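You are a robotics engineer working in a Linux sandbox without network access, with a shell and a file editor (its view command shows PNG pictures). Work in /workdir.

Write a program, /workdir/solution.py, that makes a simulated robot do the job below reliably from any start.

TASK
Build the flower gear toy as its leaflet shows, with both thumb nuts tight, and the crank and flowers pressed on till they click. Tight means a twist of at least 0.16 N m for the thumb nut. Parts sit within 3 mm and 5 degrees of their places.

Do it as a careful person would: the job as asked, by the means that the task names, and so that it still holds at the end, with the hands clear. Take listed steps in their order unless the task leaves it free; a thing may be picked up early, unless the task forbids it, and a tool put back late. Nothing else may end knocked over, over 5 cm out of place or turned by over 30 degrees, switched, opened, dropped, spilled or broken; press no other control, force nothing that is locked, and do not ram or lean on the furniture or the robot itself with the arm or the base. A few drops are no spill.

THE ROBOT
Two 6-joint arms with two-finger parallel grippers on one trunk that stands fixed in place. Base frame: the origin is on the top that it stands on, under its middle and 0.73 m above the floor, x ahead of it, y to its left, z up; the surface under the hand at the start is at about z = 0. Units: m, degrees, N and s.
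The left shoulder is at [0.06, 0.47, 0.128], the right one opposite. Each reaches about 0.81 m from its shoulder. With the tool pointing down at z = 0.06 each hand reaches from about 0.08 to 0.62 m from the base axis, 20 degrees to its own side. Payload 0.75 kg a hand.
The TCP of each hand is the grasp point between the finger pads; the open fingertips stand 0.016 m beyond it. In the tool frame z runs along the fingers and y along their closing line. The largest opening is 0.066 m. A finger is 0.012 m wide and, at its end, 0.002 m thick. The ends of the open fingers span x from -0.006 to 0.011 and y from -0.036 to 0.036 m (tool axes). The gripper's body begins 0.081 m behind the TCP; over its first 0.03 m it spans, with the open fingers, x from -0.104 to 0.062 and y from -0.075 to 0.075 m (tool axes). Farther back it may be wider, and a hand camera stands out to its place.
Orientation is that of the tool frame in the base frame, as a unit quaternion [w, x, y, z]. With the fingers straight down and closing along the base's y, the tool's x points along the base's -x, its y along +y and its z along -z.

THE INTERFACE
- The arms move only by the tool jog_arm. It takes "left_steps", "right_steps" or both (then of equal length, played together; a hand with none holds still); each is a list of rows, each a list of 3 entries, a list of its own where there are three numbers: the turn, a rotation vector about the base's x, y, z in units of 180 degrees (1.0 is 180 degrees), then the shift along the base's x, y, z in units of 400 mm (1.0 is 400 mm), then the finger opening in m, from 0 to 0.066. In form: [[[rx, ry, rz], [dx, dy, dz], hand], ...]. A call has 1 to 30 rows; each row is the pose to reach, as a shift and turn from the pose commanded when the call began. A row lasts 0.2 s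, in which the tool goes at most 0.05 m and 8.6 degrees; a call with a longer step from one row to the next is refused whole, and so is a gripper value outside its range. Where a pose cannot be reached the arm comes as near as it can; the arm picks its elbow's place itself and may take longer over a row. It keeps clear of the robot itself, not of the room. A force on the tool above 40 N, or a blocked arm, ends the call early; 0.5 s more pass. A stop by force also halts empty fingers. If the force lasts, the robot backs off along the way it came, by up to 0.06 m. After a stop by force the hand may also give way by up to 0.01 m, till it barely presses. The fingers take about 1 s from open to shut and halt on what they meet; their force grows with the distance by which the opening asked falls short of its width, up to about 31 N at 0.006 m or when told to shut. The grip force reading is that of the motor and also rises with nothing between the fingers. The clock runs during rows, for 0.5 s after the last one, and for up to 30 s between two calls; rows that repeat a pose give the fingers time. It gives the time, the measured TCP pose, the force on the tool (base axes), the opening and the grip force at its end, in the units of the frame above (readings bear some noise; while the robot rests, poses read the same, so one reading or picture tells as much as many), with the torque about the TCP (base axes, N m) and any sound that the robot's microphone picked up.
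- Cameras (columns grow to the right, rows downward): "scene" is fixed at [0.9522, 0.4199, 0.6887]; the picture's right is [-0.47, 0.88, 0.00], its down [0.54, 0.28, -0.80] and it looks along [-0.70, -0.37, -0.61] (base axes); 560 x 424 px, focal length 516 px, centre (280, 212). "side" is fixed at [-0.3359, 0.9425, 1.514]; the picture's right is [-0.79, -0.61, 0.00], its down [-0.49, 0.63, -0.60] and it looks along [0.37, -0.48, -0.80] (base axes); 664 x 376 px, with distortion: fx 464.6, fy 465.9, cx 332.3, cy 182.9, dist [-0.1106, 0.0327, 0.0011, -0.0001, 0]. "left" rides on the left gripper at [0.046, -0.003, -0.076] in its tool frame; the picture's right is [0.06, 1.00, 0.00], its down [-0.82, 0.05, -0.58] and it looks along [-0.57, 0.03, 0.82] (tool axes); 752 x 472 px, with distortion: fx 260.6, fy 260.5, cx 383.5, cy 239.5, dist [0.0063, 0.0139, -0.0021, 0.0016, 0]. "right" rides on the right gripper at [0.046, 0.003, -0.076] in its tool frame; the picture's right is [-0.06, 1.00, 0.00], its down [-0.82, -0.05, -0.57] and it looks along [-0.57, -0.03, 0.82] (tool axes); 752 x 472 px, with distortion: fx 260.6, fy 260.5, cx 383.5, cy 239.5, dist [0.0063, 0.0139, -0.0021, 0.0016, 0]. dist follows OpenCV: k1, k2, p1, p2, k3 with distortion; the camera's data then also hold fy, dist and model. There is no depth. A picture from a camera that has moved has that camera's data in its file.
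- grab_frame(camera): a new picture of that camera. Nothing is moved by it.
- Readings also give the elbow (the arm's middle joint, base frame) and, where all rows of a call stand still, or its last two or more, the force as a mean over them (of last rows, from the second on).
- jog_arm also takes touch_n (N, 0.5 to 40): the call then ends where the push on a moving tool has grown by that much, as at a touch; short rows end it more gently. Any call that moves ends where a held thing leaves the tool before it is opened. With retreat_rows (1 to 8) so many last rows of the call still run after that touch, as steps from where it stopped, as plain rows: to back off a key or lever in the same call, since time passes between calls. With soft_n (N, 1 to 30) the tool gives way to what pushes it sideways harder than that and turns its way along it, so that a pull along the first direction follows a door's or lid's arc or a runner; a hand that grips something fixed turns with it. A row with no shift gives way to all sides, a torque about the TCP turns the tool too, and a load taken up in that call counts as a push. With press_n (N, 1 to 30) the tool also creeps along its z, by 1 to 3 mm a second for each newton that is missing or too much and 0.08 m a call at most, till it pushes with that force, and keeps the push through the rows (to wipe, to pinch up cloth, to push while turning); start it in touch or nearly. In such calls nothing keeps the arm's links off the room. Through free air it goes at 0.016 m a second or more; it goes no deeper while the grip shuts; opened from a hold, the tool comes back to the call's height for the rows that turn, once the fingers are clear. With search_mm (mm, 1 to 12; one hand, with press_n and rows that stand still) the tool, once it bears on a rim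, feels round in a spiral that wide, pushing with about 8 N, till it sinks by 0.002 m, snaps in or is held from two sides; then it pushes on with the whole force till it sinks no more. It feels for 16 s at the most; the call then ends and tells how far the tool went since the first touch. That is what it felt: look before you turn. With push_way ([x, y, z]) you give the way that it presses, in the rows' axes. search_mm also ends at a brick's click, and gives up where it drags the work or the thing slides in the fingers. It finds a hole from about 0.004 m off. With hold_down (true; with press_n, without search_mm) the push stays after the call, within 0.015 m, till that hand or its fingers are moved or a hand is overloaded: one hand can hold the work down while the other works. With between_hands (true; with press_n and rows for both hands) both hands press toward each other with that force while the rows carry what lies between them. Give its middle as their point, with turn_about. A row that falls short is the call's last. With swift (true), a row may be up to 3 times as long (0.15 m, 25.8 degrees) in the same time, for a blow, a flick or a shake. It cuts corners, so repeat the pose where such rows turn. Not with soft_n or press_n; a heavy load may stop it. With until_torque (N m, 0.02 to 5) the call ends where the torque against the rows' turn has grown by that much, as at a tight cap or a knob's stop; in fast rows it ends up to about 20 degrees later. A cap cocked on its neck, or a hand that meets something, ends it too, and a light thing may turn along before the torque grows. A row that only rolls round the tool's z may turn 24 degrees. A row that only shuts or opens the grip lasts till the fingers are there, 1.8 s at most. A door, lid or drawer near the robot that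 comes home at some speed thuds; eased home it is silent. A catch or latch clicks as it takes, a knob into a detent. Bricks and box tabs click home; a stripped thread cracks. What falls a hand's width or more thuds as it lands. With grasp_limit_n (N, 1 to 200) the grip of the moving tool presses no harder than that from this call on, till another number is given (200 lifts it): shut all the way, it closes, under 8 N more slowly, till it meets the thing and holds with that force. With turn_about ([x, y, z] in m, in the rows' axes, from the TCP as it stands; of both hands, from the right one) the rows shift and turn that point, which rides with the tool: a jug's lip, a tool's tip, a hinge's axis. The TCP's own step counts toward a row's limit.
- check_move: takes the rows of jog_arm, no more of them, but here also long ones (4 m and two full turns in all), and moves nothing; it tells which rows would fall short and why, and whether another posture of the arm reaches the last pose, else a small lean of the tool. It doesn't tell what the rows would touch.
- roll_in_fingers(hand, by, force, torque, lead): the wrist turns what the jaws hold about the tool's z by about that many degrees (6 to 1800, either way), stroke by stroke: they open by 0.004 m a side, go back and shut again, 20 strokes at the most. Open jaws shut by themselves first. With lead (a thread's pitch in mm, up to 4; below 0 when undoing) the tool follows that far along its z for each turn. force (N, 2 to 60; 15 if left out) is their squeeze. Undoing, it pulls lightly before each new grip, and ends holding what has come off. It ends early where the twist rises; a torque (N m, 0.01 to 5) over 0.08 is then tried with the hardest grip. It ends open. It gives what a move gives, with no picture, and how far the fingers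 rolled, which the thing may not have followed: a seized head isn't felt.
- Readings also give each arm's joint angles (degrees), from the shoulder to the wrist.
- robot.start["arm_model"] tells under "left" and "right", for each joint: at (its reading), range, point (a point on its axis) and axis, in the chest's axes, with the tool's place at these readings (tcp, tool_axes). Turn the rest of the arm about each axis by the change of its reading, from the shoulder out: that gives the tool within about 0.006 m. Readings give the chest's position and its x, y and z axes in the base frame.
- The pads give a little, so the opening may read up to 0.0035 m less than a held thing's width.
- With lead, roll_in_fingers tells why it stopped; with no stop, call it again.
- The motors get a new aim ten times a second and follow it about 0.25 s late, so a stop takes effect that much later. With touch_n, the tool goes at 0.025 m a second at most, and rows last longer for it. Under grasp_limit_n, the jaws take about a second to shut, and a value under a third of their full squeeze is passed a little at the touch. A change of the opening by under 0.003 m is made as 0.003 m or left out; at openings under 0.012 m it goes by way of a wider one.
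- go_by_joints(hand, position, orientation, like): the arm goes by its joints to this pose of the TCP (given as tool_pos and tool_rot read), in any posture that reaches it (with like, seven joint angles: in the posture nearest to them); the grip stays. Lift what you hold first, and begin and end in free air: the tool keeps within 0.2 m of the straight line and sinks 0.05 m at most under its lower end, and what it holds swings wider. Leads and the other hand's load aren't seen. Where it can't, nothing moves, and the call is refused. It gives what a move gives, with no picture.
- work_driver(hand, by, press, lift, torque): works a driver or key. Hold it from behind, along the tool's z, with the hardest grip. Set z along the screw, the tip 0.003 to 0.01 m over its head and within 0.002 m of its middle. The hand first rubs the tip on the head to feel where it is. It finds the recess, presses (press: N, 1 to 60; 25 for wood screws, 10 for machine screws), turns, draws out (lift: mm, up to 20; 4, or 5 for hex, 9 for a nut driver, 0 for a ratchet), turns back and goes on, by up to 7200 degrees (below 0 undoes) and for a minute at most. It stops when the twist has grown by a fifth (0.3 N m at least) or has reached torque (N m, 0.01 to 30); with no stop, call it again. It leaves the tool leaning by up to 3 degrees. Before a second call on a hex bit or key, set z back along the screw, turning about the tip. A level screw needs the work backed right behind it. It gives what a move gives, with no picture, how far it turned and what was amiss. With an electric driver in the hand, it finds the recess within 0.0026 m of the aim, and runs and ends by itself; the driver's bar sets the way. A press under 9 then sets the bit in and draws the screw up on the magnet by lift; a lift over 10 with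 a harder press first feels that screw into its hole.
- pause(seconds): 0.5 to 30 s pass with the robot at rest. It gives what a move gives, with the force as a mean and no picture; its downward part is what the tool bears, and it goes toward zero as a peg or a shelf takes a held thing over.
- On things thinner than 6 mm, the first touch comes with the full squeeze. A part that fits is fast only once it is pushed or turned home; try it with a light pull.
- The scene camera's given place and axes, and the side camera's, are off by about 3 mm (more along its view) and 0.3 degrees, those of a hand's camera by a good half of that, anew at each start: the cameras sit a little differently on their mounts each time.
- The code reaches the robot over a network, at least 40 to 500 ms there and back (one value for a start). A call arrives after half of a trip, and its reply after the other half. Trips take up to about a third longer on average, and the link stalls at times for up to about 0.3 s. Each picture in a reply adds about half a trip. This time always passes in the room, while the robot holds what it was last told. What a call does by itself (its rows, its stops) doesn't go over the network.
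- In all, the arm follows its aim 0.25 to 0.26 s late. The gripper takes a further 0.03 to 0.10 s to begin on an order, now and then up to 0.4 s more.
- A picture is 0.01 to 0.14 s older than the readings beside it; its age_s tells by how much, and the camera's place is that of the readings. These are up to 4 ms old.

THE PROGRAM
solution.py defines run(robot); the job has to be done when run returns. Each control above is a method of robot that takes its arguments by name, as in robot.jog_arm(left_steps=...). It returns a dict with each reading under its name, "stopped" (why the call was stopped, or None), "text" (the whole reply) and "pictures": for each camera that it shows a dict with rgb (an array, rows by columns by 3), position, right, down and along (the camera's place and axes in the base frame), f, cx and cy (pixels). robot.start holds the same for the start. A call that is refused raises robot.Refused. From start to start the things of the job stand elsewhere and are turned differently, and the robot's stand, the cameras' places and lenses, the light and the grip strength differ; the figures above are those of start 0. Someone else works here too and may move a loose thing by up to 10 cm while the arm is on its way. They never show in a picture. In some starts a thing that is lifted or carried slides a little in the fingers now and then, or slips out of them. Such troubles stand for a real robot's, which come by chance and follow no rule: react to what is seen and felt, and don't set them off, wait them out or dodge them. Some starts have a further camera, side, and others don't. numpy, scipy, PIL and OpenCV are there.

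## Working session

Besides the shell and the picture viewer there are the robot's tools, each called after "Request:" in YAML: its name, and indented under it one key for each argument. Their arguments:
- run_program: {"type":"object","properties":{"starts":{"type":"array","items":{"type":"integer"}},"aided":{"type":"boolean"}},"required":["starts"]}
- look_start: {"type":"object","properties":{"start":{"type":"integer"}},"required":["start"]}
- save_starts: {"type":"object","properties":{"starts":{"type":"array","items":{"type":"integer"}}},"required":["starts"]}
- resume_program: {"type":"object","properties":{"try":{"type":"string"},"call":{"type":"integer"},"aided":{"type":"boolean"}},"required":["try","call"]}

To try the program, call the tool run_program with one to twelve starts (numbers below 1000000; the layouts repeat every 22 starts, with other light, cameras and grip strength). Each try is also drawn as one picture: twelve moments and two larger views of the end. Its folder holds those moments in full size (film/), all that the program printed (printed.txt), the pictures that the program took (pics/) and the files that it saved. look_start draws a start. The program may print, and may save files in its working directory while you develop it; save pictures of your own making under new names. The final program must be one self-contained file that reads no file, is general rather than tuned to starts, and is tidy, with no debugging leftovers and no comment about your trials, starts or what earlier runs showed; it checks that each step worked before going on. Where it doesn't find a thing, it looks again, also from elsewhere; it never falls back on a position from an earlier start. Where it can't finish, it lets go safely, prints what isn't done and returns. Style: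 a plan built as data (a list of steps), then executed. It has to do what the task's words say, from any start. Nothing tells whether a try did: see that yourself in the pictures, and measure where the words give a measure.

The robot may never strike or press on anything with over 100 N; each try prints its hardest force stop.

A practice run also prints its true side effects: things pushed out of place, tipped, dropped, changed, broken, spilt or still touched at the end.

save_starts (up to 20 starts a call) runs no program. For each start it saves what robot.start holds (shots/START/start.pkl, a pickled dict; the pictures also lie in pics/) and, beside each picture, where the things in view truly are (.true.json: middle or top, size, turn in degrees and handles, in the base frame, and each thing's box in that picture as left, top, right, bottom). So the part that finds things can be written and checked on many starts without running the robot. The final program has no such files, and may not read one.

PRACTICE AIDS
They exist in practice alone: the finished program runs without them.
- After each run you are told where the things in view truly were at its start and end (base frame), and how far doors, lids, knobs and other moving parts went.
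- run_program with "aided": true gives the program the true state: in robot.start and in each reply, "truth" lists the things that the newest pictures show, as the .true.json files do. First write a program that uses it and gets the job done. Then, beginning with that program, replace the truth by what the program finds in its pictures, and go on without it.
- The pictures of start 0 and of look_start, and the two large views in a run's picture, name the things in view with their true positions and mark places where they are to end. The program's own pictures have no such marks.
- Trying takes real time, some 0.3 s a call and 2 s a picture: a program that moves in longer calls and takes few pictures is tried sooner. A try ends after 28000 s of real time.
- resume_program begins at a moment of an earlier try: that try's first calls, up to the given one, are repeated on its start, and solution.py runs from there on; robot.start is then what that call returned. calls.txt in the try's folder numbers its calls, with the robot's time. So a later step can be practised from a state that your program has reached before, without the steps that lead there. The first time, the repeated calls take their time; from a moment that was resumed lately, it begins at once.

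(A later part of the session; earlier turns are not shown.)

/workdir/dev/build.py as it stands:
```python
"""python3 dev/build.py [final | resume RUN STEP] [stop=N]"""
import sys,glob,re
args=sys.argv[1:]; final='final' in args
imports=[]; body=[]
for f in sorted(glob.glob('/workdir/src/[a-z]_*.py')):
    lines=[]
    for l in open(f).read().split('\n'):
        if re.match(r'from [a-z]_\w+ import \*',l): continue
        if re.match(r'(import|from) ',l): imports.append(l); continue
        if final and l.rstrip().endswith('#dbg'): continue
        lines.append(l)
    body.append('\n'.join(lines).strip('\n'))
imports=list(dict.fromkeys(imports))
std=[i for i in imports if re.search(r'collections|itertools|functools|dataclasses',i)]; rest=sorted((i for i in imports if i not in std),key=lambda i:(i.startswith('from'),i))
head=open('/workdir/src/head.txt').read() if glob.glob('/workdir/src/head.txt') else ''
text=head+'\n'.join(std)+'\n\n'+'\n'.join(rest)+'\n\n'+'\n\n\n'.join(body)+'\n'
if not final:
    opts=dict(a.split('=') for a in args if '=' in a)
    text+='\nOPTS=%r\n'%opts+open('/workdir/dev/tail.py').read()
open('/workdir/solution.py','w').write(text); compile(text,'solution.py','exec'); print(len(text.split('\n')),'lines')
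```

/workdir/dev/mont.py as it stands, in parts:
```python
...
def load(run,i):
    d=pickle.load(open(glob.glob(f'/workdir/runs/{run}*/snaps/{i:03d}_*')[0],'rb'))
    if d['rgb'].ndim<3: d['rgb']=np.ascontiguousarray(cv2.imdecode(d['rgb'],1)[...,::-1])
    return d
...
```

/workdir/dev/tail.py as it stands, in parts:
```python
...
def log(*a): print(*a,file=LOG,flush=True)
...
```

```bash
cd /workdir; cut -c1-230 runs/014_start2/log.txt | grep -v "^  look\|^  plan" | head -150
```

```text
STEP 0 survey_table [] call 0 t 0.0 real 0 cpu 1
found base True [281.01 -27.17  -1.55]
found strip True [401.39 -24.9   -1.55]
found gear board True [298.23 289.69  -1.47]
found flower board True [ 317.5  -339.65   -1.56]
spot [370. 394.  30.] 0.53 red gear (array([389.84, 395.78,  33.97]), 1)
spot [ 394. -346.   30.] 0.67 red flower (array([ 398.66, -354.98,   26.78]), 2)
spot [374. 298.  30.] 0.41 pink gear (array([372.81, 296.37,  34.73]), 0)
spot [ 278. -298.   30.] 0.63 pink flower (array([ 283.08, -297.76,   27.4 ]), 3)
spot [282. 246.  30.] 0.57 green gear (array([287.66, 243.26,  34.49]), 0)
spot [ 382. -170.   10.] 0.53 crank (array([ 384.99, -177.16,    8.81]), 92)
spot [378. 206.  20.] 0.53 blue gear (array([371.53, 194.26,  34.81]), 0)
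spot [ 338. -374.   20.] 0.65 blue flower (array([ 337.49, -374.55,   26.76]), 2)
spot [278. 354.  20.] 0.54 yellow gear (array([279.6 , 356.78,  34.73]), 0)
spot [ 210. -330.   30.] 0.65 left nut (array([ 211.35, -329.95,   23.26]), 0)
spot [ 310. -430.   30.] 0.69 yellow flower (array([ 310.96, -437.65,   28.21]), 2)
spot [ 194. -222.   10.] 0.72 right nut (array([ 191.06, -221.92,    6.75]), 0)
STEP 1 fit_axle ['green'] call 79 t 150.3 real 145 cpu 22
 leg left hold 6.0 from [205.96 360.85   5.  ] tilt0 yaw-39 to [294.39  69.66  10.  ] tilt0 yaw-59 (19.0, 14.0)
  grasp [ 0.03 -1.09  0.28 -0.09  0.18 -0.08] width 4.6 6.0
  over [-0.3  -0.08 15.71 -0.02  0.02  0.15] [-0.3   0.43 15.71 -0.04  0.04  0.18]
  down [-0.3  -0.04 -0.41 -0.22  0.01  0.24] [-0.4, 0.8, 13.6]
  seated 0.26 [ 0.41  0.66 -0.6   0.35 -0.12  0.05]
STEP 2 fit_axle ['red'] call 93 t 179.3 real 176 cpu 23
 leg left hold 6.0 from [209.78 320.99   5.  ] tilt0 yaw-39 to [294.95  17.91  10.  ] tilt0 yaw-59 (19.0, 14.0)
  grasp [ 0.38 -0.72  0.43  0.02  0.13 -0.13] width 4.6 6.0
  over [ 0.21 -0.21 16.29 -0.27 -0.01  0.15] [-0.07  0.39 16.22 -0.27  0.    0.14]
  down [ 0.21  0.02 -0.99 -0.4  -0.08  0.14] [1.2, -3.8, 12.4]
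  seated 0.27 [-0.02  0.59 -0.4   0.4  -0.17 -0.1 ]
STEP 3 fit_axle ['yellow'] call 107 t 201.7 real 204 cpu 23
 leg left hold 6.0 from [213.62 281.14   5.  ] tilt0 yaw-54 to [295.43 -30.83  10.  ] tilt0 yaw-59 (19.0, 14.0)
  grasp [ 0.53  0.11  0.43 -0.02  0.21 -0.04] width 4.6 6.0
  over [-0.54  0.34 16.92 -0.08 -0.22 -0.3 ] [-0.36  0.71 16.84 -0.14 -0.23 -0.25]
  over [ 0.44 -0.47 16.54 -0.05  0.01  0.18] [ 0.4   0.02 16.45 -0.05  0.    0.25]
  down [ 0.36 -0.5  -1.31 -0.28 -0.1   0.34] [3.1, -7.5, 9.4]
  seated 0.34 [ 0.79  0.94 -1.07  0.97 -1.87 -0.01]
STEP 4 fit_axle ['blue'] call 123 t 227.9 real 236 cpu 24
 leg left hold 6.0 from [217.42 241.27   5.  ] tilt9 yaw-54 to [295.86 -76.37  10.  ] tilt9 yaw-74 (19.0, 14.0)
  grasp [ 0.11 -0.02 -0.26  0.04 -0.04 -0.2 ] width 4.6 6.0
  over [ 0.08  0.2  15.73 -0.08 -0.01 -0.09] [-0.05  0.69 15.8  -0.11 -0.01 -0.04]
  over [ 0.86 -0.31 16.53 -0.01 -0.16 -0.11] [ 0.89  0.08 16.9  -0.05 -0.16 -0.05]
  over [-1.26  0.19 13.11  0.06  0.27  0.03] [-1.49  0.61 12.86  0.07  0.32  0.07]
  over [ 0.6  -0.5  16.61 -0.05 -0.15  0.02] [ 0.54 -0.3  16.75 -0.09 -0.17  0.01]
  down [ 0.47 -1.59  0.76 -0.42 -0.23  0.16] [3.3, -7.6, 10.5]
  seated 0.33 [ 0.37  0.35 -1.31  0.76 -0.7  -0.01]
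STEP 5 fit_axle ['pink'] call 143 t 259.7 real 276 cpu 25
 leg left hold 6.0 from [221.28 201.41   5.  ] tilt19 yaw-69 to [ 296.23 -119.16   10.  ] tilt19 yaw-74 (19.0, 14.0)
  grasp [ 0.51  0.46  0.06 -0.09  0.06 -0.2 ] width 4.6 6.0
  over [ 0.92 -0.47 16.39 -0.29 -0.23 -0.04] [ 0.86 -0.24 16.37 -0.28 -0.17 -0.02]
  over [ 0.6  -0.32 16.89 -0.12 -0.1   0.01] [ 0.69 -0.11 16.68 -0.14 -0.1  -0.  ]
  over [-0.15  0.94 13.07  0.01 -0.22  0.04] [-0.42  1.23 13.15 -0.02 -0.16  0.07]
  over [-1.2  -0.64 15.78 -0.11  0.08  0.06] [-1.43 -0.29 15.93 -0.12  0.08  0.05]
  down [ 0.12 -1.35 -1.01 -0.43  0.06 -0.05] [2.9, -5.0, 9.3]
  seated 0.41 [ 1.09  0.39 -0.74  1.81 -2.4   0.08]
STEP 6 fit_gear ['red'] call 163 t 291.2 real 313 cpu 25
 leg left hold 14.0 from [389.96 395.9   16.97] tilt0 yaw-13 to [295.08  17.49  24.  ] tilt0 yaw-62 (27.0, 22.0)
  before 0.54 [-0.22 -0.92  1.38  0.04 -0.26 -0.31]
  grasp [ 0.38 -0.17  0.12  0.13 -0.04 -0.19] width 12.6 14.0
  held 0.61 [-0.52  0.02 -0.84  0.07  0.13 -0.22]
  held 0.59 [ 0.05 -0.02 -0.08 -0.01  0.11 -0.02]
  over [ 0.54  0.36 21.74 -0.07  0.17 -0.19] [ 0.23  0.77 21.46 -0.01  0.23 -0.15]
  held 0.58 [-0.    0.   -0.01 -0.02 -0.08  0.01]
  over [ 0.07  0.55 22.4  -0.06 -0.04  0.14] [-0.32  1.   22.33 -0.16 -0.11  0.13]
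  held 0.60 [ 0.01  0.01  0.   -0.02  0.05  0.06]
  over [ 0.09  0.15 22.11 -0.11 -0.06  0.14] [-0.18  0.63 22.29 -0.06 -0.06  0.06]
  down [-0.17 -0.12  0.05 -0.38 -0.25  0.16] [3.0, -6.0, 12.5]
  seated 0.57 [-0.8   0.01  0.72 -0.29  0.56 -0.03]
STEP 7 fit_gear ['blue'] call 181 t 321.7 real 356 cpu 26
 leg left hold 14.0 from [371.55 194.17  17.81] tilt10 yaw-46 to [295.95 -76.6   24.  ] tilt9 yaw-69 (27.0, 22.0)
  before 0.62 [-0.64  0.2   0.33 -0.06 -0.28 -0.3 ]
  grasp [-0.27 -0.3  -0.23  0.3  -0.05  0.09] width 12.9 14.0
  held 0.65 [-0.46  0.18 -0.04 -0.31  0.37  0.04]
  held 0.63 [ 0.03 -0.02 -0.08  0.06  0.01  0.05]
  over [-0.16 -0.15 23.24 -0.29 -0.03 -0.03] [-0.23 -0.01 23.47 -0.38  0.01 -0.04]
  down [ 0.15 -0.71  0.63 -0.82 -0.18  0.05] [0.3, -3.1, 6.9]
  seated 0.66 [ 0.02 -0.49  0.78 -0.48 -0.05 -0.19]
STEP 8 fit_gear ['green'] call 195 t 344.3 real 388 cpu 27
 leg left hold 14.0 from [287.56 243.26  17.49] tilt0 yaw-46 to [294.45  69.02  24.  ] tilt0 yaw-63 (27.0, 22.0)
  before 0.50 [-0.27  0.13  0.34  0.05 -0.12 -0.28]
  grasp [ 1.05  0.12  0.45 -0.03  0.33 -0.28] width 12.9 14.0
  held 0.63 [-0.73  0.12 -0.32 -0.15 -0.3  -4.64]
  held 0.62 [ 0.03 -0.03 -0.17  0.06 -0.01 -0.  ]
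  over [-0.64 -0.13 21.44  0.12  0.18 -0.07] [-0.64  0.25 21.86  0.03  0.17 -0.06]
  held 0.61 [ 0.07 -0.02 -0.14  0.02  0.14  0.  ]
  over [ 1.21  1.8  20.66  0.2  -0.    0.03] [ 1.01  2.37 20.68  0.3   0.06  0.03]
  held 0.62 [-0.02  0.02 -0.01 -0.03 -0.14 -0.07]
  over [-1.87 -0.34 20.77  0.3   0.31  0.06] [-1.79 -0.08 20.78  0.12  0.21  0.15]
  held 0.63 [-0.03 -0.01  0.08 -0.02 -0.03 -0.02]
  over [ 0.92  0.12 21.76  0.   -0.11  0.01] [ 0.89  0.37 21.86 -0.09 -0.2   0.05]
  down [ 1.19 -0.31  0.68 -0.45 -0.42  0.09] [-1.0, 2.2, 12.7]
  seated 0.61 [ 0.58  0.29  1.01 -0.51  0.35  0.2 ]
STEP 9 fit_gear ['yellow'] call 215 t 376.1 real 436 cpu 29
 leg left hold 14.0 from [279.54 356.8   17.73] tilt0 yaw-35 to [295.62 -31.05  24.  ] tilt0 yaw-59 (27.0, 22.0)
  before 0.58 [ 0.1  -0.05  0.88 -0.47 -0.24  0.04]
  grasp [ 0.96  0.03  0.41  0.17  0.11 -0.2 ] width 12.3 14.0
  held 0.64 [-0.18  0.1  -1.14 -0.04 -0.05  1.26]
  held 0.66 [ 0.    0.   -0.05 -0.01 -0.14 -0.07]
  over [-0.61  1.05 20.52 -0.07  0.13  0.15] [-0.83  1.45 20.39 -0.19  0.07  0.25]
  held 0.65 [ 0.04  0.01 -0.12 -0.05  0.12  0.04]
  over [ 0.76 -0.5  22.39 -0.1  -0.07 -0.1 ] [ 0.6  -0.09 22.39  0.03 -0.04 -0.15]
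  down [ 0.65 -0.37  1.33 -0.19 -0.14 -0.17] [3.5, -8.0, 14.1]
  seated 0.62 [ 0.32  0.37  1.48 -0.4  -0.11  0.01]
STEP 10 fit_gear ['pink'] call 231 t 402.5 real 476 cpu 30
 leg left hold 14.0 from [372.85 296.41  17.73] tilt20 yaw-16 to [ 296.34 -119.22   24.  ] tilt19 yaw-71 (27.0, 22.0)
  before 0.59 [-0.45 -0.05  0.32 -0.3  -0.42 -0.16]
  grasp [ 0.46  0.03  0.04  0.08 -0.12  0.15] width 12.9 14.0
  held 0.61 [ 0.14  0.06 -1.43  0.05 -0.62  0.12]
  held 0.60 [ 0.   -0.03 -0.1   0.2  -0.07  0.  ]
  over [ 1.12  0.26 22.71 -0.34 -0.14  0.09] [ 1.13  0.39 23.06 -0.52  0.03  0.02]
  held 0.61 [ 0.    0.   -0.07  0.08 -0.09 -0.03]
  over [-0.01  0.17 21.4  -0.01  0.08  0.01] [ 0.04  0.37 21.52 -0.18  0.16  0.06]
  down [ 0.47 -0.23  1.51 -0.35 -0.06 -0.08] [1.4, -3.1, 13.8]
  seated 0.70 [-0.22  0.89  1.16 -0.74  0.22  0.36]
STEP 11 fit_strip [] call 247 t 429.7 real 514 cpu 31
 leg right hold 30.0 from [403.27 -23.87  14.  ] tilt0 yaw90 to [295.41 -25.2   37.  ] tilt0 yaw90 (43.0, 38.0)
  grasp [ 0.92  0.77  0.43 -0.06 -0.   -0.02] width 29.4 30.0
   >> 253 jog_arm stopped in row 7 (right hand): the held thing left the tool; the commanded pose is now the measured one
Traceback (most recent call last):
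  File "solution.py", line 1735, in run
    (crew.do if hasattr(crew,'do') else lambda n,*a:getattr(crew,n)(*a))(name,*args)
    ~~~~~~~~~~~~~~~~~~~~~~~~~~~~~~~~~~~~~~~~~~~~~~~~~~~~~~~~~~~~~~~~~~~~^^^^^^^^^^^^
  File "solution.py", line 1735, in <lambda>
    (crew.do if hasattr(crew,'do') else lambda n,*a:getattr(crew,n)(*a))(name,*args)
                                                    ~~~~~~~~~~~~~~~^^^^
  File "solution.py", line 1685, in fit_strip
    self.mount(self.parts["strip"], Seat(pose((0, AXLE_LINE, POST_TOP)), STUD_TOP - POST_TOP, 2.5, 1))
    ~~~~~~~~~~^^^^^^^^^^^^^^^^^^^^^^^^^^^^^^^^^^^^^^^^^^^^^^^^^^^^^^^^^^^^^^^^^^^^^^^^^^^^^^^^^^^^^^^^
  File "solution.py", line 1657, in mount
    hand, leg, seat = self.bring(part, seat)
                      ~~~~~~~~~~^^^^^^^^^^^^
  File "solution.py", line 1650, in bring
    self.pick(hand, part, leg)
    ~~~~~~~~~^^^^^^^^^^^^^^^^^
  File "solution.py", line 1553, in pick
    hand.slide(shifted(hand.tool, 22 * Z), step=4.0)
    ~~~~~~~~~~^^^^^^^^^^^^^^^^^^^^^^^^^^^^^^^^^^^^^^
  File "solution.py", line 1178, in slide
    self.move(sum(lines, []), grip)
    ~~~~~~~~~^^^^^^^^^^^^^^^^^^^^^^
  File "solution.py", line 1184, in move
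    raise Trouble(f"the {self.hand} arm was stopped: {stopped}")
<run_path>.Trouble: the right arm was stopped: stopped in row 7 (right hand): the held thing left the tool; the commanded pose is now the measured one
```

```bash
cd /workdir; cut -c1-200 runs/014_start5/log.txt | grep -v "^  look\|^  plan\|^  File\|^    \|^spot\|^found" | head -70; grep -A3 "STEP 7" runs/014_start5/log.txt;  grep -c False runs/014_start5/log.txt; grep False runs/014_start5/log.txt | cut -c1-120 | head -20; python3 -c "
import pickle
L=pickle.load(open('runs/014_start2/log.pkl','rb'))
for c,n,kw,r in L[-4:]: print(c,n,len(kw.get('right_steps',[])),r['t'],r['right_tool_pos'],r['right_force'],r['right_width'],r['right_finger_force'])
"
```

```text
STEP 0 survey_table [] call 0 t 0.0 real 0 cpu 0
STEP 1 fit_axle ['green'] call 64 t 131.4 real 125 cpu 18
 leg left hold 6.0 from [210.74 359.25   5.  ] tilt0 yaw-42 to [308.35  72.41  10.  ] tilt0 yaw-63 (19.0, 14.0)
  grasp [ 0.49 -0.47  0.98 -0.1   0.23 -0.18] width 4.8 6.0
  over [-0.96  0.33 15.9   0.05  0.03  0.14] [-0.48  0.38 15.7   0.02  0.02  0.21]
  over [ 0.33  0.78 14.96  0.07  0.07  0.06] [ 0.66  0.7  14.95  0.02 -0.01  0.11]
  over [-0.99 -0.46 13.92 -0.01  0.16 -0.18] [-0.71 -0.28 14.    0.02  0.12 -0.13]
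  over [ 1.64  0.62 16.29 -0.06 -0.09  0.  ] [ 2.07  0.84 16.14 -0.03 -0.16  0.03]
  down [ 5.61 -6.16  8.28 -1.71 -1.16  0.01] [1.5, -3.2, 16.5]
  down [ 10.07 -15.06   1.98  -4.29  -2.73  -0.07] [2.4, -3.9, 11.9]
  seated 0.49 [-0.76  0.36  2.67 -1.67  2.    0.03]
STEP 2 fit_axle ['red'] call 87 t 189.7 real 184 cpu 19
 leg left hold 6.0 from [212.18 319.29   5.  ] tilt0 yaw-42 to [304.97  20.86  10.  ] tilt0 yaw-63 (19.0, 14.0)
  grasp [ 1.09 -0.38  0.73  0.01  0.39 -0.3 ] width 4.8 6.0
  over [-0.39 -0.51 15.43 -0.06  0.05  0.09] [ 0.23 -0.21 15.23 -0.02 -0.01  0.12]
  down [ 0.12 -0.87 -1.1  -0.13  0.03  0.18] [1.2, -1.7, 13.1]
  seated 0.28 [-0.42  0.06 -0.9  -0.1   0.26  0.08]
STEP 3 fit_axle ['yellow'] call 101 t 217.6 real 217 cpu 20
 leg left hold 6.0 from [213.63 279.32   5.  ] tilt0 yaw-57 to [301.86 -27.5   10.  ] tilt0 yaw-63 (19.0, 14.0)
  grasp [ 0.57 -0.57 -0.08  0.13 -0.05 -0.05] width 4.8 6.0
  over [-0.95  0.4  14.53 -0.02  0.19  0.03] [-0.64  0.55 14.39 -0.05  0.13  0.07]
  over [-0.36  0.8  14.45  0.08  0.12 -0.34] [-0.29  0.79 14.53  0.04  0.07 -0.29]
  over [ 1.05 -0.41 15.58  0.2  -0.01  0.05] [ 1.42 -0.31 15.18  0.22 -0.04  0.08]
  over [ 0.   -0.48 18.21 -0.07  0.07  0.18] [ 0.36 -0.35 18.5  -0.14 -0.02  0.19]
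  down [ 0.   -0.78 -0.8  -0.11  0.13  0.19] [1.6, -2.1, 4.0]
  seated 0.38 [ 0.77  1.1  -0.83  0.64 -1.89 -0.06]
STEP 4 fit_axle ['blue'] call 121 t 258.1 real 264 cpu 20
 leg left hold 6.0 from [214.95 239.35   5.  ] tilt9 yaw-57 to [298.86 -73.22  10.  ] tilt9 yaw-63 (19.0, 14.0)
  grasp [ 0.2  -0.21 -1.57  0.18  0.09 -0.12] width 4.8 6.0
  over [ 0.52 -0.44 16.91 -0.23 -0.02 -0.02] [ 0.76 -0.38 16.76 -0.26 -0.06  0.03]
  over [-0.01  1.   14.56  0.18 -0.01  0.02] [ 0.2   1.24 14.65  0.18 -0.04  0.04]
  over [-0.24 -1.07 16.32 -0.18  0.08  0.03] [-0.11 -1.12 16.1  -0.22  0.05  0.07]
  over [-0.21  0.83 15.66 -0.06 -0.27 -0.01] [-0.09  0.8  15.61 -0.09 -0.33  0.01]
  down [ 2.82 -5.7  10.61 -2.15 -1.24 -0.09] [5.2, -12.3, 15.8]
  down [  5.92 -11.58   4.74  -4.02  -2.19   0.06] [2.3, -3.7, 14.2]
  over [-0.39 -0.06 15.17 -0.11 -0.09 -0.1 ] [-0.43 -0.11 14.94 -0.14 -0.12 -0.1 ]
  down [ 1.34 -4.64  4.02 -1.4  -0.66 -0.16] [3.4, -6.6, 10.3]
  down [  4.36 -11.12  -4.41  -3.32  -1.62  -0.17] [1.7, -2.1, 4.6]
  seated 0.46 [ 0.77  0.34  0.05  0.55 -1.22 -0.03]
STEP 5 fit_axle ['pink'] call 151 t 319.0 real 339 cpu 21
 leg left hold 6.0 from [216.45 199.41   5.  ] tilt19 yaw-72 to [ 296.13 -115.76   10.  ] tilt19 yaw-63 (19.0, 14.0)
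  grasp [ 0.57  0.51  0.42 -0.01  0.24 -0.06] width 4.8 6.0
  over [-0.48 -0.55 16.23 -0.15 -0.04  0.12] [-0.12 -0.58 15.95 -0.18 -0.05  0.18]
  over [ 1.01  0.16 13.47 -0.23  0.03  0.07] [ 1.14 -0.13 13.38 -0.3  -0.03  0.02]
  over [-0.24  0.94 14.18  0.08  0.01  0.1 ] [-0.34  0.9  13.94  0.06  0.03  0.14]
  over [-1.03  0.57 13.47  0.01  0.03 -0.12] [-0.65  0.39 13.43 -0.03  0.   -0.14]
  down [ 1.11 -2.46 -0.83 -0.79 -0.47 -0.12] [2.8, -6.7, 12.0]
  seated 0.61 [ 0.57  0.21 -0.73  0.41 -0.66 -0.01]
STEP 6 fit_gear ['red'] call 171 t 359.2 real 391 cpu 22
 leg left hold 14.0 from [374.22 409.99  17.78] tilt21 yaw87 to [304.9   20.55  24.  ] tilt9 yaw-57 (27.0, 22.0)
  before 0.69 [-1.45 -2.81 -0.43  0.46 -0.06 -1.16]
  grasp [-0.62  0.39 -0.03 -0.28 -0.03  0.15] width 13.299999999999999 14.0
  held 0.67 [-1.63  0.05 -0.39  0.07 -0.67  0.45]
  held 0.66 [ 0.03  0.01 -0.03  0.01  0.09  0.02]
  over [-0.07  0.37 22.1  -0.   -0.3  -0.04] [-0.08  0.44 21.91  0.03 -0.24 -0.04]
  down [ 1.18 -2.81  3.62 -0.76 -0.7   0.02] [-0.8, -1.8, 15.5]
  down [ 2.43 -3.35  1.52 -1.5  -1.24 -0.13] [-1.8, 3.7, 16.2]
  seated 0.30 [ 0.21 -0.1   1.14  0.02  0.55  1.7 ]
STEP 7 fit_gear ['blue'] call 188 t 402.1 real 446 cpu 23
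 leg left hold 14.0 from [374.23 215.16  16.97] tilt10 yaw-46 to [299.06 -73.49  24.  ] tilt9 yaw-63 (27.0, 22.0)
  before 0.15 [-1.17 -0.12 -0.35  2.95 -0.43 -0.8 ]
Traceback (most recent call last):
<run_path>.Trouble: the blue gear is not where it was

STEP 7 fit_gear ['blue'] call 188 t 402.1 real 446 cpu 23
  plan 4.6 1 legs, checks 2
 leg left hold 14.0 from [374.23 215.16  16.97] tilt10 yaw-46 to [299.06 -73.49  24.  ] tilt9 yaw-63 (27.0, 22.0)
  look 67 {'base': True, 'gear b': True} 7.0
1
  look 56 {'gear b': False, 'base': True, 'strip': True, 'flower': True} 0.9
251 jog_arm 9 441.4 [0.4007, -0.0296, 0.0326] [3.0, 2.8, 2.9] 0.043 0.0
252 jog_arm 1 442.5 [0.3999, -0.0302, 0.0304] [-2.1, -3.1, 2.2] 0.0294 32.8
253 jog_arm 7 445.0 [0.3997, -0.0306, 0.0544] [5.5, 7.3, 1.5] 0.0 22.8
254 go_by_joints 0 445.8 [0.3997, -0.0314, 0.0545] [1.9, 3.5, -0.3] 0.0 23.1
```

View /workdir/runs/014_start2/film.png

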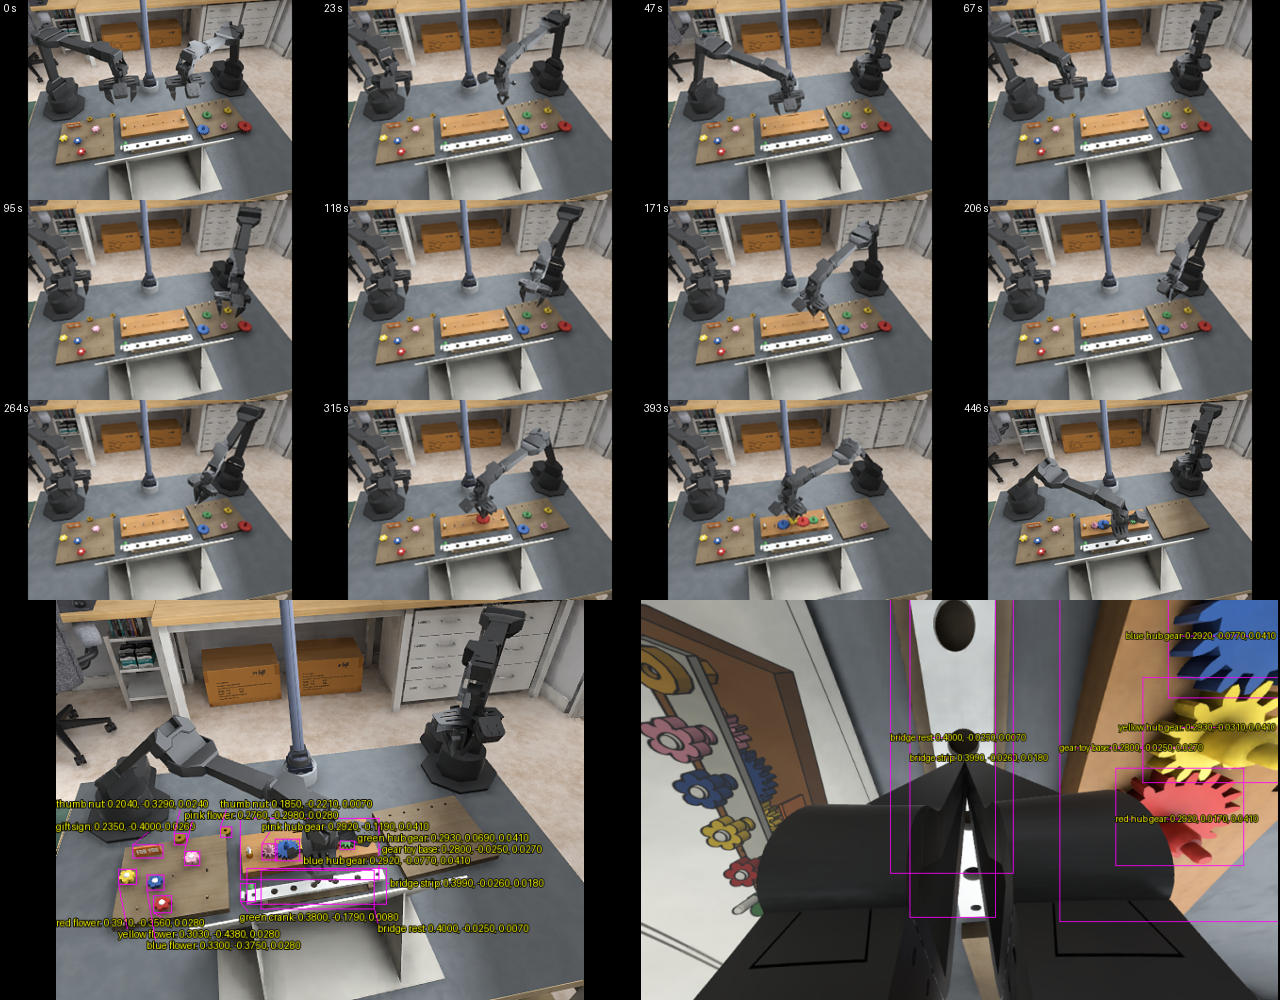

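```bash
cd /workdir && ls && wc -l src/* && cat dev/build.py dev/tail.py && cat src/a_geom.py src/b_kin.py src/c_things.py
```

```text
dev
pics
runs
shots
solution.py
src
start0
tmp
      0 src/__pycache__
    178 src/a_geom.py
    114 src/b_kin.py
     87 src/c_things.py
    120 src/d_sight.py
    219 src/e_survey.py
    107 src/f_arm.py
    225 src/g_parts.py
    193 src/h_bench.py
    156 src/i_plan.py
    128 src/j_crew.py
    172 src/k_job.py
   1699 totalwc: src/__pycache__: Is a directory
```

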